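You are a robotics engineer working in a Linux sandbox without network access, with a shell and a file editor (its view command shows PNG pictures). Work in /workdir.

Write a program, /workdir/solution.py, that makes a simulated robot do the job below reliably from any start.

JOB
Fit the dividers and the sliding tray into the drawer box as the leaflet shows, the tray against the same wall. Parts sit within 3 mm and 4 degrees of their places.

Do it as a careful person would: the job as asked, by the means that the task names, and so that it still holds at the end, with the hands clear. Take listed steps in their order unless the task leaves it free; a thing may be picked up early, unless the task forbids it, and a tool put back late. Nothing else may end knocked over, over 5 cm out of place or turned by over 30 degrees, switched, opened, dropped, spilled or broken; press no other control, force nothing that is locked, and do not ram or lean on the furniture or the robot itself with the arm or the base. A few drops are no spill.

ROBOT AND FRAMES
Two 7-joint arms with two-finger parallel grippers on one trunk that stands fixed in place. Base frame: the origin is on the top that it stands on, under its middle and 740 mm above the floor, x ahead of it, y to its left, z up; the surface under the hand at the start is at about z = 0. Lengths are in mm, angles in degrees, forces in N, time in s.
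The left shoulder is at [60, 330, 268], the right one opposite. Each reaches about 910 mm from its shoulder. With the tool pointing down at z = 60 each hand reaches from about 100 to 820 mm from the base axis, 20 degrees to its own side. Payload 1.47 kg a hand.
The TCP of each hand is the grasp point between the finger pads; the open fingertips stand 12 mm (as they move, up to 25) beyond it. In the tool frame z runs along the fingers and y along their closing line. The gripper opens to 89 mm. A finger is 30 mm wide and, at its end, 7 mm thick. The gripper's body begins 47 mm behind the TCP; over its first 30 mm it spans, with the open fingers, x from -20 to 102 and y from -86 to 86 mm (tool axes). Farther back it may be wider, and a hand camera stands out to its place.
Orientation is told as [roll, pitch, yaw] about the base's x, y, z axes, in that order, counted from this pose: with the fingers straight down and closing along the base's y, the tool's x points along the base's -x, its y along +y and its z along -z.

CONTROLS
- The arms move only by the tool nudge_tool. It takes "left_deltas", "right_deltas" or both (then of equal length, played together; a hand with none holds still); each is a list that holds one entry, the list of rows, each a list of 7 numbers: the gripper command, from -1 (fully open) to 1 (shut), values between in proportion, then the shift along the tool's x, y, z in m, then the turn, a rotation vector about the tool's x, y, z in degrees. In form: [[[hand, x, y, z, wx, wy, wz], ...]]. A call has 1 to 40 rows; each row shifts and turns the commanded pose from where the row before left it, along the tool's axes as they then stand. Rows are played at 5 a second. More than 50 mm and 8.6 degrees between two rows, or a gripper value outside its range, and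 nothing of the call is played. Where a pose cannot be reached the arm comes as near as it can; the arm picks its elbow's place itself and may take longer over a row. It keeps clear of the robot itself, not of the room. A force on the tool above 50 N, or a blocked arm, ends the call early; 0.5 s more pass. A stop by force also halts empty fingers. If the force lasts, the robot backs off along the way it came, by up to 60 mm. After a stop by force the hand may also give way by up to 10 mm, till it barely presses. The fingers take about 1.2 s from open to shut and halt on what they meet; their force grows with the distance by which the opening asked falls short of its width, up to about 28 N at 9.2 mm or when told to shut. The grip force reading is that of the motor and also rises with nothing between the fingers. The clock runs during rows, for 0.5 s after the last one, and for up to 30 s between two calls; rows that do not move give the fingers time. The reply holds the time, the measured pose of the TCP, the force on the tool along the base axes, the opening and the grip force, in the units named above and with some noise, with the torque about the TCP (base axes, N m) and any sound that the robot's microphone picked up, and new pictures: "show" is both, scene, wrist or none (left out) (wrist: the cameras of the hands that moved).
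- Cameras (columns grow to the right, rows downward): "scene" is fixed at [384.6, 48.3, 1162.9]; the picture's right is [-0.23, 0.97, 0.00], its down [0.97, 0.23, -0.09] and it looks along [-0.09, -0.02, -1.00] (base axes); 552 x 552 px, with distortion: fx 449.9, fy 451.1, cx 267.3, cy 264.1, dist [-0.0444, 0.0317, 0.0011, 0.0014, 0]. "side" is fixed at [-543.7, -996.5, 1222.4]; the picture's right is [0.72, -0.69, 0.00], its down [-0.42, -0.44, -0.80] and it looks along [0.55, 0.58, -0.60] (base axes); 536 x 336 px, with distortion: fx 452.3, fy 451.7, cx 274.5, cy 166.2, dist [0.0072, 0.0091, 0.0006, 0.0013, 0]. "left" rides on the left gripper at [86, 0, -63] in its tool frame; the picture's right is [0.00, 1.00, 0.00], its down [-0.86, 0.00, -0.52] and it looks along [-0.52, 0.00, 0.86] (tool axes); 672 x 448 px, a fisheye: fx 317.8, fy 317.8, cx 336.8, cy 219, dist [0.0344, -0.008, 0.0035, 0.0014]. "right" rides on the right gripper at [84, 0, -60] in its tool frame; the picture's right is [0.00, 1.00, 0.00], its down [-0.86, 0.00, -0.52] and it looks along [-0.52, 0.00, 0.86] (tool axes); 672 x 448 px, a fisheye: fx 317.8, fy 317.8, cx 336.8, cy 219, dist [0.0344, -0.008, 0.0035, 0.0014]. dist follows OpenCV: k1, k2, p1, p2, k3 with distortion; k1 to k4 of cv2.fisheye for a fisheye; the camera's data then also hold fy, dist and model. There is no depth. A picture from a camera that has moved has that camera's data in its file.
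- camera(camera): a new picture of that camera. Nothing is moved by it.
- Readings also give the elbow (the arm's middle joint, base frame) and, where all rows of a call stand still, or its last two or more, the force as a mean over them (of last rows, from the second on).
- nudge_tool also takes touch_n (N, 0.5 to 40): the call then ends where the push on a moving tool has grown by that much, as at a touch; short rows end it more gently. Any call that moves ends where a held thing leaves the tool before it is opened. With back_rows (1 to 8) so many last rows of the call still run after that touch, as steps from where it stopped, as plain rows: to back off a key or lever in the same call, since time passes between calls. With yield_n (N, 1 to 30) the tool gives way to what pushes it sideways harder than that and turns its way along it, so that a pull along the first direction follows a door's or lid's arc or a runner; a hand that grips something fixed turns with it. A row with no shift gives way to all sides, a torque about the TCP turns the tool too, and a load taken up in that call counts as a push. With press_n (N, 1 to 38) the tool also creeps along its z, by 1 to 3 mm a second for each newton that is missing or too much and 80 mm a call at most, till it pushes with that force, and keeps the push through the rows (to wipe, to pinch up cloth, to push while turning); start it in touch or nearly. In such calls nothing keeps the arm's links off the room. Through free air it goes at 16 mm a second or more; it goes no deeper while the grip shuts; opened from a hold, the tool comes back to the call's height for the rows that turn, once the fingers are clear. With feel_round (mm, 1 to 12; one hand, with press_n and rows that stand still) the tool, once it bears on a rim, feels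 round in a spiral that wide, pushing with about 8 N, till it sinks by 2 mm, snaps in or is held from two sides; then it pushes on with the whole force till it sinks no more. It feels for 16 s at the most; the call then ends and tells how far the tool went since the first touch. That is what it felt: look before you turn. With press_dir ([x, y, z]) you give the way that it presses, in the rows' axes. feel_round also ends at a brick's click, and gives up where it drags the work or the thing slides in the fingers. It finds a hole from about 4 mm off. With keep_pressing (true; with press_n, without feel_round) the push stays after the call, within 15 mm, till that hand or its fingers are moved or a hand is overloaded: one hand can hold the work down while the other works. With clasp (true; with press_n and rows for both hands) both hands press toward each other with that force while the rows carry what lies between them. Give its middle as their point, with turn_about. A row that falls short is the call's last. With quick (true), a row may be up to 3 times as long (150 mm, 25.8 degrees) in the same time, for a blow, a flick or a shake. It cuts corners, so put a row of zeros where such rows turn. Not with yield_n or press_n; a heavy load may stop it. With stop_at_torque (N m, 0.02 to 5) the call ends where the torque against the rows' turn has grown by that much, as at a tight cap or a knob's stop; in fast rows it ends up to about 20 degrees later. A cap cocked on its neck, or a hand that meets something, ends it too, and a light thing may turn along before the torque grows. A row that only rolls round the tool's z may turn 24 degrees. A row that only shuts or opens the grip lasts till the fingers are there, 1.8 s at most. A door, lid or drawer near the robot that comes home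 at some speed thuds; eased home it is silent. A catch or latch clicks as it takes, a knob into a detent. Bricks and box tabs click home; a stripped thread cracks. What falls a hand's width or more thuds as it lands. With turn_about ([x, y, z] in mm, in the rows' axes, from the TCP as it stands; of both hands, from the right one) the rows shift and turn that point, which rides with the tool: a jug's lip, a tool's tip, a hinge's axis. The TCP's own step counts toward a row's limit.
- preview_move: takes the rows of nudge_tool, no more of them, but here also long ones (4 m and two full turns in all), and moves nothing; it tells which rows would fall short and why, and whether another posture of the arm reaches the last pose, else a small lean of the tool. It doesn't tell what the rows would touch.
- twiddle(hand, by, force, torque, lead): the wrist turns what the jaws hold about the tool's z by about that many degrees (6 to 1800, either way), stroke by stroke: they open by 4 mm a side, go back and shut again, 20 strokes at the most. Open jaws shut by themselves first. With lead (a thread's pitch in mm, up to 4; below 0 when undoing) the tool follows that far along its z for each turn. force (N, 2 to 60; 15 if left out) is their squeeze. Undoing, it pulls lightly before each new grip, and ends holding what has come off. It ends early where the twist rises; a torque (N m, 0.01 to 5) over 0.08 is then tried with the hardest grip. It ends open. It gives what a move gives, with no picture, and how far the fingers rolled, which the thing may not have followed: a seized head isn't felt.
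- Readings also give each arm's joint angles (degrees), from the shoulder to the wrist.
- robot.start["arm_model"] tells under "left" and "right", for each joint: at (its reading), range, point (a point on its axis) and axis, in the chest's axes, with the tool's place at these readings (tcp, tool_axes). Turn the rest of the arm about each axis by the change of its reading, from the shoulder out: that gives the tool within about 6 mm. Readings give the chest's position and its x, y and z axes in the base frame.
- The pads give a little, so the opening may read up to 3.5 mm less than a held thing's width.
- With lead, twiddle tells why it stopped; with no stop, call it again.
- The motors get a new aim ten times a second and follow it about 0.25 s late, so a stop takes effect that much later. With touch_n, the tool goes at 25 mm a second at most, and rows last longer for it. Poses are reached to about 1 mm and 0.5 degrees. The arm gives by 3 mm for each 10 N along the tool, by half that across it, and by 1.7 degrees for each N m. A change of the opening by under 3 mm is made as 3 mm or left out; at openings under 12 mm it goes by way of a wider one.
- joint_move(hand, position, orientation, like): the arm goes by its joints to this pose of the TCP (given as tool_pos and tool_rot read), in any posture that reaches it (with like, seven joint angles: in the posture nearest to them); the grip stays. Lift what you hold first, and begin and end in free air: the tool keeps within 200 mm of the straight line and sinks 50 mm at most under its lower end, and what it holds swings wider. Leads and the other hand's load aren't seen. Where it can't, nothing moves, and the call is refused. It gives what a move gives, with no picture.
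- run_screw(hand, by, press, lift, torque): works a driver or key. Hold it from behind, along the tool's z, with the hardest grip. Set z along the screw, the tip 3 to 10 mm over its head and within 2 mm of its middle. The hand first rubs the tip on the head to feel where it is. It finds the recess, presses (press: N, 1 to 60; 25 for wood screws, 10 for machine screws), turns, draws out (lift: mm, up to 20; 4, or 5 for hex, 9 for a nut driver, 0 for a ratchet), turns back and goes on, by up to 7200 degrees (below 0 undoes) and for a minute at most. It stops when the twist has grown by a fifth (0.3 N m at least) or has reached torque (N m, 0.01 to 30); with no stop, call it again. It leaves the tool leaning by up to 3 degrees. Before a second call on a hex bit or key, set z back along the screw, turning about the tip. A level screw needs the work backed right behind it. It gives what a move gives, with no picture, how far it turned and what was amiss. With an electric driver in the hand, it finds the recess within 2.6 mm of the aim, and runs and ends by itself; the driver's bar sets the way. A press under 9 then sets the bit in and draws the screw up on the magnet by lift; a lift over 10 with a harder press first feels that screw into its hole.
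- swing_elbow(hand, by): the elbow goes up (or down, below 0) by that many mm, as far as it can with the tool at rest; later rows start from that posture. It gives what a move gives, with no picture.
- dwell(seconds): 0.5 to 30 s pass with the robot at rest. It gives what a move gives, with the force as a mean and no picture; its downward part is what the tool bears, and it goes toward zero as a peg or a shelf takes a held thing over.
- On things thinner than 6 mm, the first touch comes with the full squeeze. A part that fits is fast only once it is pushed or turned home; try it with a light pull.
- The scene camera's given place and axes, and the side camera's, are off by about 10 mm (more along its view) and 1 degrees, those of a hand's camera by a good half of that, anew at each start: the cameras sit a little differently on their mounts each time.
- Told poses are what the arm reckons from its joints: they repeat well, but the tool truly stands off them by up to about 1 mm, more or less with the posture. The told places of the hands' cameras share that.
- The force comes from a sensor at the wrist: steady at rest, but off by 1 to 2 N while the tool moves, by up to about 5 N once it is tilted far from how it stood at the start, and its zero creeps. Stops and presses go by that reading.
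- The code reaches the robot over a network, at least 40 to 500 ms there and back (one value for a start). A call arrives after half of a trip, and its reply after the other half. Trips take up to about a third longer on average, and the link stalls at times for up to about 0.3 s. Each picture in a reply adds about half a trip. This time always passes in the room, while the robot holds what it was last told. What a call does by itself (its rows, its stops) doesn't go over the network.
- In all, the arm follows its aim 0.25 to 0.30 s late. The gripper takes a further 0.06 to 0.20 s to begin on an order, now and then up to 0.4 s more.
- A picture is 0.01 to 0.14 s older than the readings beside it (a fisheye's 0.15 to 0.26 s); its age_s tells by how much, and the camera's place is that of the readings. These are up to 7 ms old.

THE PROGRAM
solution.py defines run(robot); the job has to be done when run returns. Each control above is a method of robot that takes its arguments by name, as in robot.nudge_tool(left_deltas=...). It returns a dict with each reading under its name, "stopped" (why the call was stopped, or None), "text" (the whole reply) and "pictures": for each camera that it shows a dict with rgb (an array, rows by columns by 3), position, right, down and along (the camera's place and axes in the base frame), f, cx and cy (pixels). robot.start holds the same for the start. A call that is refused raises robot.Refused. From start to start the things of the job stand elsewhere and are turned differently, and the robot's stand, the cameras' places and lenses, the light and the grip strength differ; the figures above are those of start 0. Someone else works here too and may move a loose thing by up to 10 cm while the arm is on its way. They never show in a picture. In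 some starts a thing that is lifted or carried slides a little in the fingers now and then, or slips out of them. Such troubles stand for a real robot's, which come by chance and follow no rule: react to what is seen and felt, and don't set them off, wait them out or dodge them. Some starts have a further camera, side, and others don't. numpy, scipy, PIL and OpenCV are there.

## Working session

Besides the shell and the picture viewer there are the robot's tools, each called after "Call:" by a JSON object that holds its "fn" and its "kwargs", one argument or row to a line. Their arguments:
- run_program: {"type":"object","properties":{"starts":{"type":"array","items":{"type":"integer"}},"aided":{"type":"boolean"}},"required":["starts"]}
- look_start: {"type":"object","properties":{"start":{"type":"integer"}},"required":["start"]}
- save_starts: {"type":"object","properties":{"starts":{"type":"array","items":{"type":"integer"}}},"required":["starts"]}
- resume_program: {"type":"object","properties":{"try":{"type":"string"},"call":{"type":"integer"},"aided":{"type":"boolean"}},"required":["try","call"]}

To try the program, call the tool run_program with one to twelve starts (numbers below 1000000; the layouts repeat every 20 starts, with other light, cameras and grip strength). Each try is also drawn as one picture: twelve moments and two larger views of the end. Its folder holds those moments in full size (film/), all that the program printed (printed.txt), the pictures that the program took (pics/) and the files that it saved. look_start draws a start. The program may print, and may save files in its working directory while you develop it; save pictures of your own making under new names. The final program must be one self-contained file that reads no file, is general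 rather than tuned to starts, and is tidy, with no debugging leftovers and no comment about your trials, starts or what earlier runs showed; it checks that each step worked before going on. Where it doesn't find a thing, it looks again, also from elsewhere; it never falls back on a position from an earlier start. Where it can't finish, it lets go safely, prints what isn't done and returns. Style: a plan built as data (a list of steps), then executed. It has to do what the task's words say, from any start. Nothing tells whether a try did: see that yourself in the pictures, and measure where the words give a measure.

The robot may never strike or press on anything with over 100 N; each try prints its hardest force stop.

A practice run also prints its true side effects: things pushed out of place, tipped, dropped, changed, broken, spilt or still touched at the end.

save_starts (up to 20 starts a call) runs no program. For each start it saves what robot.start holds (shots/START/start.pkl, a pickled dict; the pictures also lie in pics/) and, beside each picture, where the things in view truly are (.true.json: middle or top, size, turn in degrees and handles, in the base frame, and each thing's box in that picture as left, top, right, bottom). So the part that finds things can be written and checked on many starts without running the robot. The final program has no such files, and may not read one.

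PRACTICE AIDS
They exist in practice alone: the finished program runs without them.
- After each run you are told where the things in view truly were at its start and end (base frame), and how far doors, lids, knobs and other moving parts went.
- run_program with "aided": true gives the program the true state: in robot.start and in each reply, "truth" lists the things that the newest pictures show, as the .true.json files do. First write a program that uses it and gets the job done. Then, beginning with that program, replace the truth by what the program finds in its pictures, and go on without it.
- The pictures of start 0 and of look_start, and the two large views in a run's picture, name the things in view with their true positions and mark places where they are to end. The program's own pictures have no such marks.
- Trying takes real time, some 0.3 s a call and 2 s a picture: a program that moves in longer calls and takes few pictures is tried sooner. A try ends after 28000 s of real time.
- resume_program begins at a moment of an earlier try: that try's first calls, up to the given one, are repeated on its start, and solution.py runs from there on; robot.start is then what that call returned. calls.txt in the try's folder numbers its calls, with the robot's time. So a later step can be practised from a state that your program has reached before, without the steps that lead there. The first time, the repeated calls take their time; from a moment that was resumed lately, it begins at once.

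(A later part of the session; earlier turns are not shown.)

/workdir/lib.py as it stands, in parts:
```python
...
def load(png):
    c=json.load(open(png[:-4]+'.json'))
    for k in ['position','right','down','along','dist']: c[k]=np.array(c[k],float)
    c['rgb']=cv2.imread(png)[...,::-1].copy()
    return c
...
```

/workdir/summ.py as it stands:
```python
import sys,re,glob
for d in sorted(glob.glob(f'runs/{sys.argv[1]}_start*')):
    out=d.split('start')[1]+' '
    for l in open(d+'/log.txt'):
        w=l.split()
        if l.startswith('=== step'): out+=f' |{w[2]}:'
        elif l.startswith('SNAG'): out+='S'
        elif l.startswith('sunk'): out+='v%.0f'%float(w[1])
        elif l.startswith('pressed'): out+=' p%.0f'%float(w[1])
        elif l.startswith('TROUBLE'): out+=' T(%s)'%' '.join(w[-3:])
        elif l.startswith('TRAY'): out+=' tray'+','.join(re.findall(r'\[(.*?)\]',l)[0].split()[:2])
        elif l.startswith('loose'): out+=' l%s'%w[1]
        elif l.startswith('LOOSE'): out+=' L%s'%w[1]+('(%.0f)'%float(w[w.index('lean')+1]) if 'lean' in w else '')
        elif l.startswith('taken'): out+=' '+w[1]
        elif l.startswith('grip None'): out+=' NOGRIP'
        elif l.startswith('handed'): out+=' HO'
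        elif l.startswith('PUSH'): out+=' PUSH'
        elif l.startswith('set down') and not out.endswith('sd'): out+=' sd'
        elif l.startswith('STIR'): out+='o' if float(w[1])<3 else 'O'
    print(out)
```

Call:
{"fn": "run_program", "kwargs": {
  "starts": [142,143,144,145,146,147,148,149,150,151,152,153],
  "aided": true
}}

```text
start 142: the program ran to its end; ended at 629 s after 190 calls; force stops 0; side effects: none; picture: runs/016_start142/film.png
truly, at the start (base frame, mm): long divider middle [371.0, 343.0, 35.0], turned 0.0 degrees; long divider middle [371.0, 451.0, 35.0], turned 0.0 degrees; cross divider middle [371.0, 271.0, 35.0], turned 0.0 degrees; cross divider middle [371.0, 307.0, 35.0], turned 0.0 degrees; cross divider middle [371.0, 379.0, 35.0], turned 0.0 degrees; cross divider middle [371.0, 415.0, 35.0], turned 0.0 degrees; sliding tray middle [371.0, -171.0, 30.0], turned -90.0 degrees; tray divider middle [301.0, -264.0, 27.0], turned 0.0 degrees; tray divider middle [441.0, -264.0, 27.0], turned 0.0 degrees; tray divider middle [371.0, -304.0, 27.0], turned 0.0 degrees; drawer box middle [371.0, 74.0, 62.0], turned -90.0 degrees; drawer kit board middle [371.0, 74.0, 13.0], turned -90.0 degrees; drawer leaflet middle [656.0, -278.0, 133.0], turned -91.0 degrees; carton leaflet middle [676.0, 245.0, 133.0], turned 90.0 degrees
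truly, at the end (base frame, mm): long divider middle [340.0, 74.0, 43.0], turned -90.0 degrees; long divider middle [420.0, 74.0, 43.0], turned -90.0 degrees; cross divider middle [371.0, 271.0, 35.0], turned 0.0 degrees; cross divider middle [371.0, 307.0, 35.0], turned 0.0 degrees; cross divider middle [371.0, 379.0, 35.0], turned 0.0 degrees; cross divider middle [371.0, 415.0, 35.0], turned 0.0 degrees; sliding tray middle [371.0, -171.0, 30.0], turned -90.0 degrees; tray divider middle [301.0, -264.0, 27.0], turned 0.0 degrees; tray divider middle [441.0, -264.0, 27.0], turned 0.0 degrees; tray divider middle [371.0, -304.0, 27.0], turned 0.0 degrees; drawer leaflet middle [656.0, -278.0, 133.0], turned -91.0 degrees
mode 0
long divider: the part slipped out of the fingers
long divider: the part slipped out of the fingers

clock 628.5

start 143: the program ran to its end; ended at 689 s after 201 calls; force stops 0; side effects: none; picture: runs/016_start143/film.png
truly, at the start (base frame, mm): long divider middle [371.0, 193.0, 35.0], turned 0.0 degrees; long divider middle [371.0, 301.0, 35.0], turned 0.0 degrees; cross divider middle [371.0, 121.0, 35.0], turned 0.0 degrees; cross divider middle [371.0, 157.0, 35.0], turned 0.0 degrees; cross divider middle [371.0, 229.0, 35.0], turned 0.0 degrees; cross divider middle [371.0, 265.0, 35.0], turned 0.0 degrees; sliding tray middle [371.0, -321.0, 30.0], turned -90.0 degrees; tray divider middle [301.0, -414.0, 27.0], turned 0.0 degrees; tray divider middle [441.0, -414.0, 27.0], turned 0.0 degrees; tray divider middle [371.0, -454.0, 27.0], turned 0.0 degrees; drawer box middle [371.0, -76.0, 62.0], turned -90.0 degrees; drawer kit board middle [371.0, -76.0, 13.0], turned -90.0 degrees; carton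 leaflet middle [676.0, 95.0, 133.0], turned 90.0 degrees
truly, at the end (base frame, mm): long divider middle [341.0, -75.0, 43.0], turned -90.0 degrees; long divider middle [421.0, -76.0, 43.0], turned 90.0 degrees; cross divider middle [371.0, 121.0, 35.0], turned 0.0 degrees; cross divider middle [371.0, 157.0, 35.0], turned 0.0 degrees; cross divider middle [371.0, 229.0, 35.0], turned 0.0 degrees; cross divider middle [371.0, 266.0, 35.0], turned 0.0 degrees; sliding tray middle [371.0, -321.0, 30.0], turned -90.0 degrees; tray divider middle [301.0, -414.0, 27.0], turned 0.0 degrees; tray divider middle [441.0, -414.0, 27.0], turned 0.0 degrees; tray divider middle [371.0, -454.0, 27.0], turned 0.0 degrees; drawer leaflet middle [648.0, -405.0, 133.0], turned -88.0 degrees
mode 1
long divider: the part slipped out of the fingers
long divider: the part slipped out of the fingers
long divider: the long divider could not be got hold of

clock 689.0

start 144: the program ran to its end; ended at 642 s after 191 calls; force stops 0; side effects: none; picture: runs/016_start144/film.png
truly, at the start (base frame, mm): long divider middle [371.0, 293.0, 35.0], turned 0.0 degrees; long divider middle [371.0, 401.0, 35.0], turned 0.0 degrees; cross divider middle [371.0, 221.0, 35.0], turned 0.0 degrees; cross divider middle [371.0, 257.0, 35.0], turned 0.0 degrees; cross divider middle [371.0, 329.0, 35.0], turned 0.0 degrees; cross divider middle [371.0, 365.0, 35.0], turned 0.0 degrees; sliding tray middle [371.0, -221.0, 30.0], turned -90.0 degrees; tray divider middle [301.0, -314.0, 27.0], turned 0.0 degrees; tray divider middle [441.0, -314.0, 27.0], turned 0.0 degrees; tray divider middle [371.0, -354.0, 27.0], turned 0.0 degrees; drawer box middle [371.0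, 24.0, 62.0], turned -90.0 degrees; drawer kit board middle [371.0, 24.0, 13.0], turned -90.0 degrees; carton leaflet middle [676.0, 195.0, 133.0], turned 90.0 degrees
truly, at the end (base frame, mm): long divider middle [341.0, 24.0, 43.0], turned -90.0 degrees; long divider middle [421.0, 23.0, 43.0], turned -90.0 degrees; cross divider middle [371.0, 221.0, 35.0], turned 0.0 degrees; cross divider middle [371.0, 257.0, 35.0], turned 0.0 degrees; cross divider middle [371.0, 329.0, 35.0], turned 0.0 degrees; cross divider middle [371.0, 365.0, 35.0], turned 0.0 degrees; sliding tray middle [371.0, -221.0, 30.0], turned -90.0 degrees; tray divider middle [301.0, -314.0, 27.0], turned 0.0 degrees; tray divider middle [441.0, -314.0, 27.0], turned 0.0 degrees; tray divider middle [371.0, -354.0, 27.0], turned 0.0 degrees; drawer leaflet middle [645.0, -311.0, 133.0], turned -91.0 degrees
mode 0
long divider: the part slipped out of the fingers
long divider: the part slipped out of the fingers

clock 641.7

start 145: the program ran to its end; ended at 486 s after 139 calls; force stops 0; side effects: none; picture: runs/016_start145/film.png
truly, at the start (base frame, mm): long divider middle [371.0, 343.0, 35.0], turned 0.0 degrees; long divider middle [371.0, 451.0, 35.0], turned 0.0 degrees; cross divider middle [371.0, 271.0, 35.0], turned 0.0 degrees; cross divider middle [371.0, 307.0, 35.0], turned 0.0 degrees; cross divider middle [371.0, 379.0, 35.0], turned 0.0 degrees; cross divider middle [371.0, 415.0, 35.0], turned 0.0 degrees; sliding tray middle [371.0, -171.0, 30.0], turned -90.0 degrees; tray divider middle [301.0, -264.0, 27.0], turned 0.0 degrees; tray divider middle [441.0, -264.0, 27.0], turned 0.0 degrees; tray divider middle [371.0, -304.0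, 27.0], turned 0.0 degrees; drawer box middle [371.0, 74.0, 62.0], turned -90.0 degrees; drawer kit board middle [371.0, 74.0, 13.0], turned -90.0 degrees; carton leaflet middle [676.0, 245.0, 133.0], turned 90.0 degrees; drawer leaflet middle [644.0, -263.0, 133.0], turned -89.0 degrees
truly, at the end (base frame, mm): long divider middle [341.0, 75.0, 43.0], turned 90.0 degrees; long divider middle [421.0, 73.0, 43.0], turned -90.0 degrees; cross divider middle [371.0, 271.0, 35.0], turned 0.0 degrees; cross divider middle [371.0, 308.0, 35.0], turned 0.0 degrees; cross divider middle [371.0, 379.0, 35.0], turned 0.0 degrees; cross divider middle [371.0, 415.0, 35.0], turned 0.0 degrees; sliding tray middle [371.0, -171.0, 30.0], turned -90.0 degrees; tray divider middle [301.0, -264.0, 27.0], turned 0.0 degrees; tray divider middle [441.0, -264.0, 27.0], turned 0.0 degrees; tray divider middle [371.0, -304.0, 27.0], turned 0.0 degrees; drawer leaflet middle [644.0, -263.0, 133.0], turned -89.0 degrees
mode 0
long divider: the part slipped out of the fingers
long divider: the part slipped out of the fingers

clock 486.3

start 146: the program ran to its end; ended at 505 s after 165 calls; force stops 0; side effects: none; picture: runs/016_start146/film.png
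truly, at the start (base frame, mm): long divider middle [371.0, 293.0, 35.0], turned 0.0 degrees; long divider middle [371.0, 401.0, 35.0], turned 0.0 degrees; cross divider middle [371.0, 221.0, 35.0], turned 0.0 degrees; cross divider middle [371.0, 257.0, 35.0], turned 0.0 degrees; cross divider middle [371.0, 329.0, 35.0], turned 0.0 degrees; cross divider middle [371.0, 365.0, 35.0], turned 0.0 degrees; sliding tray middle [371.0, -221.0, 30.0], turned -90.0 degrees; tray divider middle [301.0, -314.0, 27.0], turned 0.0 degrees; tray divider middle [441.0, -314.0, 27.0], turned 0.0 degrees; tray divider middle [371.0, -354.0, 27.0], turned 0.0 degrees; drawer box middle [371.0, 24.0, 62.0], turned -90.0 degrees; drawer kit board middle [371.0, 24.0, 13.0], turned -90.0 degrees; carton leaflet middle [676.0, 195.0, 133.0], turned 90.0 degrees; drawer leaflet middle [652.0, -313.0, 133.0], turned -89.0 degrees
truly, at the end (base frame, mm): long divider middle [339.0, 24.0, 43.0], turned -90.0 degrees; long divider middle [419.0, 23.0, 43.0], turned -90.0 degrees; cross divider middle [370.0, 221.0, 35.0], turned 0.0 degrees; cross divider middle [370.0, 257.0, 35.0], turned 0.0 degrees; cross divider middle [370.0, 329.0, 35.0], turned 0.0 degrees; cross divider middle [370.0, 365.0, 35.0], turned 0.0 degrees; sliding tray middle [371.0, -221.0, 30.0], turned -90.0 degrees; tray divider middle [301.0, -314.0, 27.0], turned 0.0 degrees; tray divider middle [441.0, -314.0, 27.0], turned 0.0 degrees; tray divider middle [371.0, -354.0, 27.0], turned 0.0 degrees; drawer leaflet middle [652.0, -313.0, 133.0], turned -89.0 degrees
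mode 1
long divider: the part slipped out of the fingers
long divider: the part slipped out of the fingers

clock 505.3

start 147: the program ran to its end; ended at 361 s after 130 calls; force stops 0; side effects: none; picture: runs/016_start147/film.png
truly, at the start (base frame, mm): long divider middle [371.0, 343.0, 35.0], turned 0.0 degrees; long divider middle [371.0, 451.0, 35.0], turned 0.0 degrees; cross divider middle [371.0, 271.0, 35.0], turned 0.0 degrees; cross divider middle [371.0, 307.0, 35.0], turned 0.0 degrees; cross divider middle [371.0, 379.0, 35.0], turned 0.0 degrees; cross divider middle [371.0, 415.0, 35.0], turned 0.0 degrees; sliding tray middle [371.0, -171.0, 30.0], turned -90.0 degrees; tray divider middle [301.0, -264.0, 27.0], turned 0.0 degrees; tray divider middle [441.0, -264.0, 27.0], turned 0.0 degrees; tray divider middle [371.0, -304.0, 27.0], turned 0.0 degrees; drawer box middle [371.0, 74.0, 62.0], turned -90.0 degrees; drawer kit board middle [371.0, 74.0, 13.0], turned -90.0 degrees; drawer leaflet middle [648.0, -271.0, 133.0], turned -90.0 degrees; carton leaflet middle [676.0, 245.0, 133.0], turned 90.0 degrees
truly, at the end (base frame, mm): long divider middle [342.0, 76.0, 43.0], turned -90.0 degrees; long divider middle [422.0, 75.0, 43.0], turned -90.0 degrees; cross divider middle [371.0, 271.0, 35.0], turned 0.0 degrees; cross divider middle [371.0, 307.0, 35.0], turned 0.0 degrees; cross divider middle [371.0, 379.0, 35.0], turned 0.0 degrees; cross divider middle [371.0, 415.0, 35.0], turned 0.0 degrees; sliding tray middle [371.0, -171.0, 30.0], turned -90.0 degrees; tray divider middle [301.0, -264.0, 27.0], turned 0.0 degrees; tray divider middle [441.0, -264.0, 27.0], turned 0.0 degrees; tray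 divider middle [371.0, -304.0, 27.0], turned 0.0 degrees; drawer leaflet middle [648.0, -271.0, 133.0], turned -90.0 degrees
mode 1
long divider: the part slipped out of the fingers
long divider: the part slipped out of the fingers

clock 360.5

start 148: the program ran to its end; ended at 450 s after 157 calls; force stops 0; side effects: none; picture: runs/016_start148/film.png
truly, at the start (base frame, mm): long divider middle [371.0, 293.0, 35.0], turned 0.0 degrees; long divider middle [371.0, 401.0, 35.0], turned 0.0 degrees; cross divider middle [371.0, 221.0, 35.0], turned 0.0 degrees; cross divider middle [371.0, 257.0, 35.0], turned 0.0 degrees; cross divider middle [371.0, 329.0, 35.0], turned 0.0 degrees; cross divider middle [371.0, 365.0, 35.0], turned 0.0 degrees; sliding tray middle [371.0, -221.0, 30.0], turned -90.0 degrees; tray divider middle [301.0, -314.0, 27.0], turned 0.0 degrees; tray divider middle [441.0, -314.0, 27.0], turned 0.0 degrees; tray divider middle [371.0, -354.0, 27.0], turned 0.0 degrees; drawer box middle [371.0, 24.0, 62.0], turned -90.0 degrees; drawer kit board middle [371.0, 24.0, 13.0], turned -90.0 degrees; carton leaflet middle [676.0, 195.0, 133.0], turned 90.0 degrees; drawer leaflet middle [640.0, -324.0, 133.0], turned -89.0 degrees
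truly, at the end (base frame, mm): long divider middle [340.0, 24.0, 43.0], turned -90.0 degrees; long divider middle [420.0, 24.0, 43.0], turned -90.0 degrees; cross divider middle [371.0, 221.0, 35.0], turned 0.0 degrees; cross divider middle [371.0, 257.0, 35.0], turned 0.0 degrees; cross divider middle [371.0, 329.0, 35.0], turned 0.0 degrees; cross divider middle [371.0, 366.0, 35.0], turned 0.0 degrees; sliding tray middle [371.0, -221.0, 30.0], turned -90.0 degrees; tray divider middle [301.0, -314.0, 27.0], turned 0.0 degrees; tray divider middle [441.0, -314.0, 27.0], turned 0.0 degrees; tray divider middle [371.0, -354.0, 27.0], turned 0.0 degrees; drawer leaflet middle [640.0, -324.0, 133.0], turned -89.0 degrees
mode 1
long divider: the part slipped out of the fingers
long divider: the part slipped out of the fingers

clock 450.1

start 149: the program did not end by itself; ended at 278 s after 83 calls; force stops 0; side effects: none; picture: runs/016_start149/film.png
truly, at the start (base frame, mm): long divider middle [371.0, 293.0, 35.0], turned 0.0 degrees; long divider middle [371.0, 401.0, 35.0], turned 0.0 degrees; cross divider middle [371.0, 221.0, 35.0], turned 0.0 degrees; cross divider middle [371.0, 257.0, 35.0], turned 0.0 degrees; cross divider middle [371.0, 329.0, 35.0], turned 0.0 degrees; cross divider middle [371.0, 365.0, 35.0], turned 0.0 degrees; sliding tray middle [371.0, -221.0, 30.0], turned -90.0 degrees; tray divider middle [301.0, -314.0, 27.0], turned 0.0 degrees; tray divider middle [441.0, -314.0, 27.0], turned 0.0 degrees; tray divider middle [371.0, -354.0, 27.0], turned 0.0 degrees; drawer box middle [371.0, 24.0, 62.0], turned -90.0 degrees; drawer kit board middle [371.0, 24.0, 13.0], turned -90.0 degrees; carton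 leaflet middle [676.0, 195.0, 133.0], turned 90.0 degrees; drawer leaflet middle [652.0, -305.0, 133.0], turned -91.0 degrees
truly, at the end (base frame, mm): long divider middle [341.0, 25.0, 43.0], turned -90.0 degrees; long divider middle [370.0, 309.0, 37.0], turned 0.0 degrees; cross divider middle [371.0, 221.0, 35.0], turned 0.0 degrees; cross divider middle [371.0, 257.0, 35.0], turned 0.0 degrees; cross divider middle [371.0, 331.0, 35.0], turned 0.0 degrees; cross divider middle [371.0, 365.0, 35.0], turned 0.0 degrees; sliding tray middle [371.0, -221.0, 30.0], turned -90.0 degrees; tray divider middle [301.0, -314.0, 27.0], turned 0.0 degrees; tray divider middle [441.0, -314.0, 27.0], turned 0.0 degrees; tray divider middle [371.0, -354.0, 27.0], turned 0.0 degrees; carton leaflet middle [676.0, 195.0, 133.0], turned 90.0 degrees; drawer box middle [371.0, 24.0, 62.0], turned -90.0 degrees; drawer kit board middle [371.0, 24.0, 13.0], turned -90.0 degrees; drawer leaflet middle [652.0, -305.0, 133.0], turned -91.0 degrees
mode 1
long divider: the part slipped out of the fingers
long divider: the part slipped out of the fingers

start 150: the program ran to its end; ended at 257 s after 94 calls; force stops 0; side effects: none; picture: runs/016_start150/film.png
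truly, at the start (base frame, mm): long divider middle [371.0, 243.0, 35.0], turned 0.0 degrees; long divider middle [371.0, 351.0, 35.0], turned 0.0 degrees; cross divider middle [371.0, 171.0, 35.0], turned 0.0 degrees; cross divider middle [371.0, 207.0, 35.0], turned 0.0 degrees; cross divider middle [371.0, 279.0, 35.0], turned 0.0 degrees; cross divider middle [371.0, 315.0, 35.0], turned 0.0 degrees; sliding tray middle [371.0, -271.0, 30.0], turned -90.0 degrees; tray divider middle [301.0, -364.0, 27.0], turned 0.0 degrees; tray divider middle [441.0, -364.0, 27.0], turned 0.0 degrees; tray divider middle [371.0, -404.0, 27.0], turned 0.0 degrees; drawer box middle [371.0, -26.0, 62.0], turned -90.0 degrees; drawer kit board middle [371.0, -26.0, 13.0], turned -90.0 degrees; drawer leaflet middle [659.0, -362.0, 133.0], turned -89.0 degrees
truly, at the end (base frame, mm): long divider middle [341.0, -26.0, 43.0], turned -90.0 degrees; long divider middle [421.0, -26.0, 43.0], turned -90.0 degrees; cross divider middle [371.0, 171.0, 35.0], turned 0.0 degrees; cross divider middle [371.0, 207.0, 35.0], turned 0.0 degrees; cross divider middle [371.0, 279.0, 35.0], turned 0.0 degrees; cross divider middle [371.0, 315.0, 35.0], turned 0.0 degrees; sliding tray middle [371.0, -271.0, 30.0], turned -90.0 degrees; tray divider middle [301.0, -364.0, 27.0], turned 0.0 degrees; tray divider middle [441.0, -364.0, 27.0], turned 0.0 degrees; tray divider middle [371.0, -404.0, 27.0], turned 0.0 degrees; drawer leaflet middle [659.0, -362.0, 133.0], turned -89.0 degrees
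mode 1
long divider: the part slipped out of the fingers
long divider: the part slipped out of the fingers

clock 257.2

start 151: the program ran to its end; ended at 650 s after 193 calls; force stops 0; side effects: none; picture: runs/016_start151/film.png
truly, at the start (base frame, mm): long divider middle [371.0, 293.0, 35.0], turned 0.0 degrees; long divider middle [371.0, 401.0, 35.0], turned 0.0 degrees; cross divider middle [371.0, 221.0, 35.0], turned 0.0 degrees; cross divider middle [371.0, 257.0, 35.0], turned 0.0 degrees; cross divider middle [371.0, 329.0, 35.0], turned 0.0 degrees; cross divider middle [371.0, 365.0, 35.0], turned 0.0 degrees; sliding tray middle [371.0, -221.0, 30.0], turned -90.0 degrees; tray divider middle [301.0, -314.0, 27.0], turned 0.0 degrees; tray divider middle [441.0, -314.0, 27.0], turned 0.0 degrees; tray divider middle [371.0, -354.0, 27.0], turned 0.0 degrees; drawer box middle [371.0, 24.0, 62.0], turned -90.0 degrees; drawer kit board middle [371.0, 24.0, 13.0], turned -90.0 degrees; carton leaflet middle [676.0, 195.0, 133.0], turned 90.0 degrees
truly, at the end (base frame, mm): long divider middle [341.0, 24.0, 43.0], turned -90.0 degrees; long divider middle [421.0, 24.0, 43.0], turned -90.0 degrees; cross divider middle [371.0, 221.0, 35.0], turned 0.0 degrees; cross divider middle [371.0, 257.0, 35.0], turned 0.0 degrees; cross divider middle [371.0, 329.0, 35.0], turned 0.0 degrees; cross divider middle [371.0, 365.0, 35.0], turned 0.0 degrees; sliding tray middle [371.0, -221.0, 30.0], turned -90.0 degrees; tray divider middle [301.0, -314.0, 27.0], turned 0.0 degrees; tray divider middle [441.0, -314.0, 27.0], turned 0.0 degrees; tray divider middle [371.0, -354.0, 27.0], turned 0.0 degrees; drawer leaflet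 middle [652.0, -325.0, 133.0], turned -92.0 degrees
mode 1
long divider: the part slipped out of the fingers
long divider: the part slipped out of the fingers

clock 649.5

start 152: the program ran to its end; ended at 394 s after 141 calls; force stops 0; side effects: none; picture: runs/016_start152/film.png
truly, at the start (base frame, mm): long divider middle [371.0, 243.0, 35.0], turned 0.0 degrees; long divider middle [371.0, 351.0, 35.0], turned 0.0 degrees; cross divider middle [371.0, 171.0, 35.0], turned 0.0 degrees; cross divider middle [371.0, 207.0, 35.0], turned 0.0 degrees; cross divider middle [371.0, 279.0, 35.0], turned 0.0 degrees; cross divider middle [371.0, 315.0, 35.0], turned 0.0 degrees; sliding tray middle [371.0, -271.0, 30.0], turned -90.0 degrees; tray divider middle [301.0, -364.0, 27.0], turned 0.0 degrees; tray divider middle [441.0, -364.0, 27.0], turned 0.0 degrees; tray divider middle [371.0, -404.0, 27.0], turned 0.0 degrees; drawer box middle [371.0, -26.0, 62.0], turned -90.0 degrees; drawer kit board middle [371.0, -26.0, 13.0], turned -90.0 degrees; drawer leaflet middle [643.0, -344.0, 133.0], turned -90.0 degrees; carton leaflet middle [676.0, 145.0, 133.0], turned 90.0 degrees
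truly, at the end (base frame, mm): long divider middle [339.0, -26.0, 43.0], turned -90.0 degrees; long divider middle [420.0, -25.0, 43.0], turned -90.0 degrees; cross divider middle [371.0, 171.0, 35.0], turned 0.0 degrees; cross divider middle [371.0, 207.0, 35.0], turned 0.0 degrees; cross divider middle [371.0, 279.0, 35.0], turned 0.0 degrees; cross divider middle [371.0, 315.0, 35.0], turned 0.0 degrees; sliding tray middle [371.0, -271.0, 30.0], turned -90.0 degrees; tray divider middle [301.0, -364.0, 27.0], turned 0.0 degrees; tray divider middle [441.0, -364.0, 27.0], turned 0.0 degrees; tray divider middle [371.0, -404.0, 27.0], turned 0.0 degrees; drawer leaflet middle [643.0, -344.0, 133.0], turned -90.0 degrees
mode 0
long divider: the part slipped out of the fingers
long divider: the part slipped out of the fingers

clock 394.1

start 153: the program ran to its end; ended at 805 s after 195 calls; force stops 0; side effects: none; picture: runs/016_start153/film.png
truly, at the start (base frame, mm): long divider middle [371.0, 293.0, 35.0], turned 0.0 degrees; long divider middle [371.0, 401.0, 35.0], turned 0.0 degrees; cross divider middle [371.0, 221.0, 35.0], turned 0.0 degrees; cross divider middle [371.0, 257.0, 35.0], turned 0.0 degrees; cross divider middle [371.0, 329.0, 35.0], turned 0.0 degrees; cross divider middle [371.0, 365.0, 35.0], turned 0.0 degrees; sliding tray middle [371.0, -221.0, 30.0], turned -90.0 degrees; tray divider middle [301.0, -314.0, 27.0], turned 0.0 degrees; tray divider middle [441.0, -314.0, 27.0], turned 0.0 degrees; tray divider middle [371.0, -354.0, 27.0], turned 0.0 degrees; drawer box middle [371.0, 24.0, 62.0], turned -90.0 degrees; drawer kit board middle [371.0, 24.0, 13.0], turned -90.0 degrees; carton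 leaflet middle [676.0, 195.0, 133.0], turned 90.0 degrees; drawer leaflet middle [648.0, -315.0, 133.0], turned -91.0 degrees
truly, at the end (base frame, mm): long divider middle [342.0, 24.0, 43.0], turned -90.0 degrees; long divider middle [445.0, 404.0, 28.0], turned -2.0 degrees; cross divider middle [371.0, 221.0, 35.0], turned 0.0 degrees; cross divider middle [371.0, 257.0, 35.0], turned 0.0 degrees; cross divider middle [371.0, 329.0, 35.0], turned 0.0 degrees; cross divider middle [371.0, 365.0, 35.0], turned 0.0 degrees; sliding tray middle [371.0, -221.0, 30.0], turned -90.0 degrees; tray divider middle [301.0, -314.0, 27.0], turned 0.0 degrees; tray divider middle [441.0, -314.0, 27.0], turned 0.0 degrees; tray divider middle [371.0, -354.0, 27.0], turned 0.0 degrees; drawer leaflet middle [648.0, -315.0, 133.0], turned -91.0 degrees
mode 0
long divider: the part slipped out of the fingers
long divider: the part slipped out of the fingers
long divider: the long divider could not be got hold of
long divider: the long divider could not be got hold of
long divider: the long divider could not be got hold of
long divider: the long divider could not be got hold of
long divider: the long divider could not be got hold of
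long divider: the long divider could not be got hold of
long divider: the long divider could not be got hold of
long divider: the long divider could not be got hold of
long divider: the long divider could not be got hold of
FAILED 1

clock 804.7
```

```bash
cd /workdir; python3 summ.py 016; ls runs/016_start149; cat runs/016_start149/printed.txt; tail -n 22 runs/016_start149/log.txt | cut -c1-220; tail -n 5 runs/016_start149/calls.txt
```

```text
142  |0: T(of the fingers) l0.77 L0.80(103) edges HO sd l0.61 L0.74(0) topv0 p-1 |1: T(of the fingers) l0.74 L0.74(19) top sd l0.56 L0.63(0) topv66v45v25v1 p-1
143  |0: T(of the fingers) l0.79 L0.76(20) top sd l0.69 L0.77(1) topv-0 p-1 |1: T(of the fingers) l0.77 L0.87(73) NOGRIP T(got hold of) l0.85 L0.86(73) edges HO sd l0.55 L0.70(0) topv3v3v3v3v3 p-1
144  |0: T(of the fingers) l0.80 L0.79(90) edges HO sd l0.70 L0.72(1) topv0 p-1 |1: T(of the fingers) l0.74 L0.76(19) top sd l0.58 L0.66(1) topv63v6v6v6v6v6 p0
145  |0: T(of the fingers) l0.66 L0.76(44) edges l0.70 L0.77(37) top sd l0.66 L0.69(1) topv-0 p-1 |1: T(of the fingers) l0.51 L0.63(0) p-1
146  |0: T(of the fingers) l0.73 L0.74(17) top sd l0.66 L0.72(0) topv67v49v44v30v17v10v1 p-1 |1: T(of the fingers) l0.67 L0.73(0) topv64v39v28v9v4v-1 p-1
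147  |0: T(of the fingers) l0.65 L0.67(7) top sd l0.70 L0.67(0) topoov-0 p-1 |1: T(of the fingers)v0 p-1
148  |0: T(of the fingers) l0.56 L0.70(1) topv57v-0 p-0 |1: T(of the fingers) l0.78 L0.88(97) edges HO sd l0.67 L0.67(1) topv-0 p-1
149  |0: T(of the fingers) l0.56 L0.66(0) p-1 |1: T(of the fingers) l0.79 L0.79(124)
150  |0: T(of the fingers) l0.54 L0.61(0) p-1 |1: T(of the fingers)ov59v50v3v3v3v3v3 p-1
151  |0: T(of the fingers) l0.76 L0.82(102) edges HO sd l0.69 L0.75(0) topov0 p-1 |1: T(of the fingers) l0.78 L0.81(91) edges HO sd l0.63 L0.69(0) topv1 p-1
152  |0: T(of the fingers)ov51v30v16v5v3v0 p-1 |1: T(of the fingers) l0.70 L0.67(6) top sd l0.58 L0.67(0) topv34v11v2v-0 p-1
153  |0: T(of the fingers)v59v57v32v27v23v14v3v0 p-1 |1: T(of the fingers) l0.52 L0.78(90) NOGRIP T(got hold of) l0.78 L0.78(91) NOGRIP T(got hold of) l0.75 L0.78(91) NOGRIP T(got hold of) l0.76 L0.79(90) NOGRIP T(got hold of) l0.77 L0.78(91) NOGRIP T(got hold of) l0.76 L0.77(91) NOGRIP T(got hold of) l0.76 L0.79(91) NOGRIP T(got hold of) l0.76 L0.78(91) NOGRIP T(got hold of) l0.77 L0.79(91) NOGRIP T(got hold of)
calls.txt
film
film.png
log.txt
pics
printed.txt
solution.py
mode 1
long divider: the part slipped out of the fingers
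long divider: the part slipped out of the fingers
  . l [418.4 298.4 264.    0.    0.  270. ] err [-0.5 -0.6  0.2  0.   0.1  0. ] f [ 0.   0.  -0.1] [ 0.01 -0.01  0.  ] gap 88.40 t 206.40 PIC 
loose 0.79 [ 370.96  290.16   23.81 -124.57    0.07  179.94] from [388.4 258.8 180.7   0.3  -0.1 150.2]
  . l [330.96 279.58 194.     0.     0.    90.  ] err [ 0.14 -0.18  0.4   0.   -0.1   0.  ] f [ 0.  -0.1  0. ] [0.02 0.01 0.  ] gap 88.40 t 223.10 PIC 
  . l [360.96 308.68 194.     0.     0.   180.  ] err [ 0.64 -0.48  0.6  -0.3   0.1  -0.1 ] f [-0.3  0.1 -0.1] [-0.02 -0.04  0.  ] gap 88.40 t 226.80 PIC 
  . l [435.96 250.48 194.     0.     0.   180.  ] err [-0.46  0.42  0.9   0.2   0.1  -0.1 ] f [-0.3  0.1  0. ] [-0.01 -0.05 -0.01] gap 88.40 t 228.70 PIC 
  . l [435.96 366.88 194.     0.     0.   180.  ] err [-0.36  0.52 -0.5   0.   -0.1   0.1 ] f [ 0.  -0.4  0. ] [0.06 0.   0.  ] gap 88.40 t 230.70 PIC 
  . l [400.96 337.78 194.     0.     0.   270.  ] err [-0.06 -0.38  0.1  -0.1   0.    0.3 ] f [ 0.   0.  -0.2] [0.02 0.01 0.  ] gap 88.40 t 234.40 PIC 
LOOSE 0.79 [370.53 308.58  36.5 ] yaw -0.10 lean 124.03 err [ 0.53 -0.42 -0.5 ] 0.00 124
grip Grip(side='edges', hand=array([226.54, 307.92,  48.9 , -14.03,  -0.09, 179.9 ]), hold=array([-144.  ,   22.5 ,  -11.68,  -90.  ,    0.  ,    0.  ]), thickness=45.0, opening=61.0, spare=10, plain=False)
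  . l [400.93 337.59 264.    -0.05   0.   270.15] err [-0.03  0.31  0.3   0.15  0.    0.05] f [ 0.1 -0.2  0. ] [0.02 0.02 0.  ] gap 61.60 t 247.20  
  . l [226.59 297.01 264.   -14.03  -0.09 179.9 ] err [ 0.11  0.19 -0.1   0.13  0.09 -0.2 ] f [-0.2 -0.4  0.1] [ 0.04 -0.02 -0.02] gap 61.60 t 250.80  
  . l [226.59 297.01 132.56 -14.03  -0.09 179.9 ] err [-0.49  0.09 -0.46 -0.07 -0.31  0.1 ] f [-0.4 -0.5  0.3] [ 0.04 -0.04 -0.03] gap 61.60 t 252.30  
  . l [226.59 297.01  92.56 -14.03  -0.09 179.9 ] err [ 0.01 -0.31  0.54  0.03 -0.21  0.  ] f [ 0.1 -0.7  0.2] [ 0.07  0.02 -0.01] gap 61.60 t 255.20  
  . l [226.59 297.01  92.56 -14.03  -0.09 179.9 ] err [ 0.71  0.39  0.54  0.03 -0.21  0.1 ] f [ 0.  -0.5  0.4] [ 0.04  0.01 -0.01] gap 61.60 t 256.30  
  . l [226.54 307.92  48.9  -14.03  -0.09 179.9 ] err [-0.04 -6.52 27.    0.13  0.19  0.  ] f [ 0.1 -0.4  0.2] [ 0.03  0.02 -0.01] gap 61.60 t 258.60  
  . l [226.5  293.8  106.07 -13.96   0.01 179.9 ] err [ 0.5  -3.3  14.03  0.06  0.09  0.  ] f [ 0.1 -0.3  0.2] [ 0.02  0.03 -0.02] gap 61.60 t 260.40  
  . l [226.75 292.15 264.   -13.93   0.05 179.9 ] err [-0.25 -2.15  6.6   0.13  0.15  0.  ] f [-0.2 -0.5  0.2] [ 0.06 -0.03 -0.03] gap 88.40 t 262.10  
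  . l [330.47 250.34 264.     0.     0.    90.  ] err [ 0.03 -0.64  3.    0.1  -0.4   0.  ] f [0.1 0.  0.2] [0.   0.02 0.  ] gap 88.40 t 265.90 PIC 
  . l [360.47 289.94 264.     0.     0.   180.  ] err [ 0.43 -0.84  2.4   0.    0.    0.2 ] f [ 0.  -0.1  0.3] [ 0.01 -0.01  0.  ] gap 88.40 t 269.60 PIC 
  . l [435.47 210.74 264.     0.     0.   180.  ] err [ 0.33 -0.64  1.1   0.    0.    0.1 ] f [-0.1  0.2  0.2] [-0.02 -0.02  0.  ] gap 88.40 t 271.60 PIC 
  . l [435.47 369.14 264.     0.     0.   180.  ] err [-0.47 -0.04  0.5   0.1   0.    0.1 ] f [-0.3 -0.2 -0.1] [ 0.02 -0.05  0.  ] gap 88.40 t 273.70 PIC 
  . l [400.47 329.54 264.     0.     0.   270.  ] err [-0.17  0.56  0.2   0.    0.2  -0.3 ] f [0.  0.2 0.3] [-0.02  0.01  0.  ] gap 88.40 t 277.40 PIC 
79 265.9 s nudge_tool
80 269.6 s nudge_tool
81 271.6 s nudge_tool
82 273.7 s nudge_tool
83 277.4 s nudge_tool
```

View /workdir/runs/016_start153/film.png

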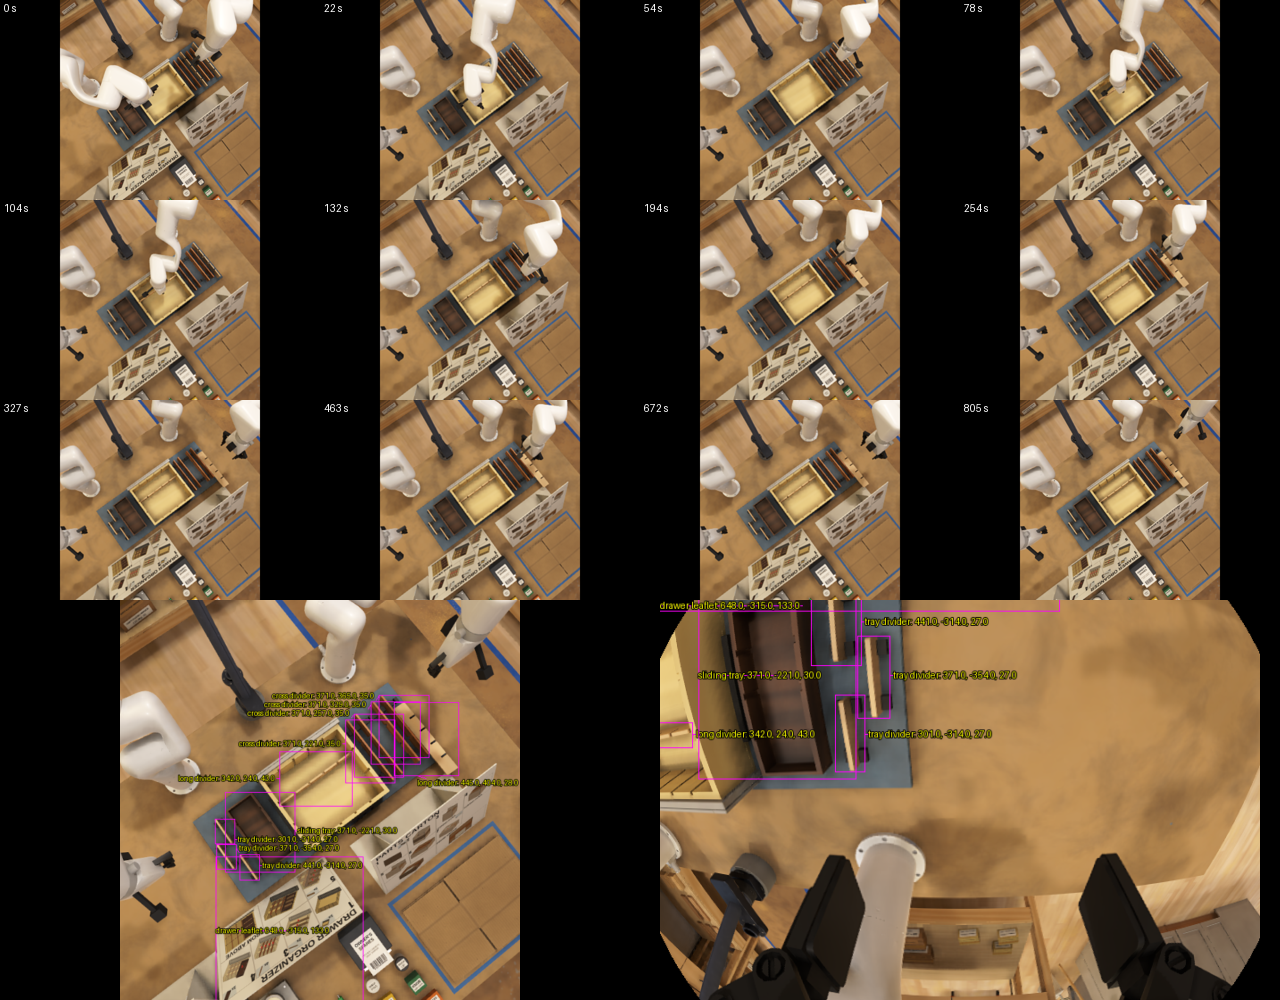

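```bash
cd /workdir; ls runs/016_start149/pics | tail -n 12; cat dd.py; cat f3.py; cat lib.py | head -50; grep -n "calibrated" runs/016_start149/log.txt
```

```text
094_left.json
094_left.png
105_left.json
105_left.png
106_left.json
106_left.png
107_left.json
107_left.png
108_left.json
108_left.png
109_left.json
109_left.png
import pickle,glob,numpy as np
def sets(pat='runs/014_*/drop*.pkl'):
    for f in sorted(glob.glob(pat)):
        d=pickle.load(open(f,'rb')); d['name']=f.split('start')[1].replace('/drop','_')[:-4]; yield d
def odd(d):
    by=d['hosts']['box'][1]; out=[]
    for t in d['truth']:
        if t['name']!=d['part']: continue
        c=np.array(t['centre']); 
        home=t['tilt']==0 and (c[2] in (35,27,43,85) or c[2] in(30,83) and False) and abs((t['yaw']+45)%90-45)<2
        if not home: out.append(t)
    return out
if __name__=='__main__':
    for d in sets():
        by=d['hosts']['box'][1]
        print(d['name'],d['part'][:6],len(d['views']),'at',(d['at'][:3]-[0,by,0]).round(),[((np.array(t['centre'])-[0,by,0]).round().tolist(),t['yaw'],t['tilt'],t['foot_top_z']) for t in odd(d)])
from f1 import *
import pickle
from multiprocessing import Pool
cv2.setNumThreads(1)
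def work(d):
    part=KIND[d['part']]; t0=time.time()
    views,charts,world=prep(d); s,p=find_loose(views,part,np.array([380,d['at'][1]]),world)
    odd=dd.odd(d); out='-'
    if odd and p is not None:
        m=mid(part,p); t=min(odd,key=lambda t:np.linalg.norm(m-t['centre'])); e=np.linalg.norm(m-t['centre'])
        if e<8: out='HIT %.1f tilt %.0f/%d'%(e,tilt(p),t['tilt'])
    print(d['name'],part.name[:6],'%.0fs'%(time.time()-t0),[t['tilt'] for t in odd],'%.2f'%s,out,flush=True)
if __name__=='__main__':
    D=[d for d in dd.sets() if not sys.argv[1:] or any(d['name'].startswith(a) for a in sys.argv[1:])]
    with Pool(2) as p: R=p.map(work,D,1)
import numpy as np, cv2, json, pickle, glob
def project(cam, P):
    P=np.asarray(P,float)
    d=P-np.asarray(cam['position'])
    x=d@np.asarray(cam['right']); y=d@np.asarray(cam['down']); z=d@np.asarray(cam['along'])
    k=cam['dist']
    if cam['model']=='fisheye':
        r=np.hypot(x,y); th=np.arctan2(r,z); t2=th*th
        td=th*(1+t2*(k[0]+t2*(k[1]+t2*(k[2]+t2*k[3]))))
        s=td/np.maximum(r,1e-9); u=x*s; v=y*s
    else:
        a=x/z;b=y/z;r2=a*a+b*b
        g=1+r2*(k[0]+r2*(k[1]+r2*k[4]))
        u=a*g+2*k[2]*a*b+k[3]*(r2+2*a*a); v=b*g+k[2]*(r2+2*b*b)+2*k[3]*a*b
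    return np.stack([cam['f']*u+cam['cx'],cam['fy']*v+cam['cy']],-1)
def warp(cam,o,eu,ev,nu,nv):
    U,V=np.meshgrid(np.arange(nu),np.arange(nv))
    P=np.asarray(o)+U[...,None]*np.asarray(eu)+V[...,None]*np.asarray(ev)
    uv=project(cam,P).astype(np.float32)
    return cv2.remap(cam['rgb'],uv[...,0],uv[...,1],cv2.INTER_CUBIC)
def load(png):
    c=json.load(open(png[:-4]+'.json'))
    for k in ['position','right','down','along','dist']: c[k]=np.array(c[k],float)
    c['rgb']=cv2.imread(png)[...,::-1].copy()
    return c
def save(fn,rgb): cv2.imwrite(fn,rgb[...,::-1] if rgb.ndim==3 else rgb)
def truth(s):
    th={}
    for f in glob.glob(f'shots/{s}/pics/*.true.json'):
        for t in json.load(open(f))['things']:
            th[(t['name'],tuple(t['centre']))]=t
    return list(th.values())
def topview(cam,z,x0,x1,y0,y1,res,grid=0):
    # rows: x increasing downward ; cols: y increasing to the right (as the hand camera sees at yaw 0)
    im=warp(cam,[x0,y0,z],[0,res,0],[res,0,0],int((y1-y0)/res),int((x1-x0)/res))
    if grid:
        for x in np.arange(np.ceil(x0/grid)*grid,x1,grid):
            v=int((x-x0)/res); cv2.line(im,(0,v),(8,v),(255,0,0),1); cv2.putText(im,'%d'%x,(10,v+4),0,0.4,(255,0,0),1)
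        for y in np.arange(np.ceil(y0/grid)*grid,y1,grid):
            u=int((y-y0)/res); cv2.line(im,(u,0),(u,8),(255,0,0),1); cv2.putText(im,'%d'%y,(u-10,20),0,0.4,(255,0,0),1)
    return im
20:calibrated [381.4   24.79 104.     0.     0.     0.  ] 0.97 0.96 [-0.11 -2.28  5.31 -0.15  0.28 -0.06]
```

```bash
cd /workdir; cat f1.py; ls runs/016_start149/pics | tr '\n' ' '; echo; python3 -c "
import json;d=json.load(open('runs/016_start149/pics/109_left.json'));print({k:(v if k!='truth' else '...') for k,v in d.items()})"
```

```text
import numpy as np,cv2,time,sys,dd
exec(''.join(open(f'/workdir/src/{n}.py').read() for n in ['a_head','b_geom','c_vision','cc_fallen']))
np.set_printoptions(precision=1,suppress=True,linewidth=200)
KIND={p.name:p for p in (LONG,CROSS,TRAY,SHORT)}
def prep(d):
    views=[View(v['picture'],d['mount'],v['hand'],v['gap']) for v in d['views']]
    box=d['hosts']['box']; world=bricks(BOX,box)+[(compose(box,pose_of(-141,0,-42)),np.array([9,160,50.])),(compose(box,pose_of(-10,0,-98)),np.array([160,410,6.]))]
    odd=dd.odd(d)
    for t in d['truth']:
        if t['name'] in KIND and (t not in odd or 3<t['tilt']<7 and t['centre'][2]==35) and t['tilt']<7:
            p=KIND[t['name']]; world+=bricks(p,pose_of(*t['centre'][:2],t['centre'][2]+p.height/2,yaw=t['yaw']+90*(p is TRAY)))
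    return views,[Chart(v,np.array([380,d['at'][1],50.]),world) for v in views],world
def mid(part,p): return to_base(p,[0,0,-part.height/2])
def tilt(p): return np.degrees(np.arccos(axes(p[3:])[2,2]))
def show(views,items,fn):
    ims=[]
    for v in views:
        im=cv2.resize(v.picture['rgb'],None,fx=1.4,fy=1.4,interpolation=cv2.INTER_CUBIC)
        for part,p in items:
            s=Solid(part); e=to_local(p,v.place()); f=np.maximum(*(((e-s.points)*n).sum(1) for n in s.faces))>0
            for u in (v.project(to_base(p,s.points[f]))+.5)*1.4-.5:
                if abs(u).max()<5000: cv2.circle(im,tuple(np.round(u*16).astype(int).tolist()),22,(255,0,255),-1,cv2.LINE_AA,4)
        ims.append(im)
    ims+=[ims[0]*0]*(len(ims)%2)
    cv2.imwrite(fn,np.vstack([np.hstack(ims[i:i+2]) for i in range(0,len(ims),2)])[...,::-1])
if __name__=='__main__':
  for d in dd.sets():
    if sys.argv[1:] and not any(d['name'].startswith(a) for a in sys.argv[1:]): continue
    part=KIND[d['part']]; t0=time.time()
    views,charts=prep(d); t1=time.time()
    edges=straight_edges(charts,30); t2=time.time()
    found=lying_parts(charts,edges,part); t3=time.time()
    T=[t for t in d['truth'] if t['name']==part.name]; odd=dd.odd(d)
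    print(d['name'],part.name,len(edges),'%.1f %.1f %.1f'%(t1-t0,t2-t1,t3-t2),[(t['centre'],t['yaw'],t['tilt']) for t in odd])
    seen=[]
    for s,p in found:
        m=mid(part,p)
        if any(np.linalg.norm(m-q)<6 for q in seen): continue
        seen.append(m)
        t=min(T,key=lambda t:np.linalg.norm(m-t['centre'])); e=np.linalg.norm(m-t['centre'])
        if len(seen)<5 or e<5: print('    %.2f'%s,m,'tilt %.0f'%tilt(p),('ODD ' if t in odd else 'ok  ')+'%.1f tilt %d'%(e,t['tilt']) if e<6 else '--')
000_left.json 000_left.png 000_right.json 000_right.png 000_scene.json 000_scene.png 000_side.json 000_side.png 007_left.json 007_left.png 009_left.json 009_left.png 010_left.json 010_left.png 012_left.json 012_left.png 013_left.json 013_left.png 016_left.json 016_left.png 017_left.json 017_left.png 020_left.json 020_left.png 022_left.json 022_left.png 024_left.json 024_left.png 028_left.json 028_left.png 032_left.json 032_left.png 040_left.json 040_left.png 042_left.json 042_left.png 043_left.json 043_left.png 045_left.json 045_left.png 046_left.json 046_left.png 048_left.json 048_left.png 049_left.json 049_left.png 051_left.json 051_left.png 053_left.json 053_left.png 054_left.json 054_left.png 055_left.json 055_left.png 057_left.json 057_left.png 066_left.json 066_left.png 067_left.json 067_left.png 070_left.json 070_left.png 073_left.json 073_left.png 080_left.json 080_left.png 081_left.json 081_left.png 083_left.json 083_left.png 084_left.json 084_left.png 085_left.json 085_left.png 087_left.json 087_left.png 088_left.json 088_left.png 089_left.json 089_left.png 091_left.json 091_left.png 092_left.json 092_left.png 093_left.json 093_left.png 094_left.json 094_left.png 105_left.json 105_left.png 106_left.json 106_left.png 107_left.json 107_left.png 108_left.json 108_left.png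 109_left.json 109_left.png 
{'position': [401.7, 416.1, 328.7], 'right': [1.0, -0.0078, 0.001], 'down': [-0.0072, -0.8575, 0.5144], 'along': [-0.0031, -0.5144, -0.8575], 'f': 317.8, 'cx': 336.8, 'cy': 219.0, 'fy': 317.8, 'dist': [0.0344, -0.008, 0.0035, 0.0014], 'model': 'fisheye', 'age_s': 0.218}
```

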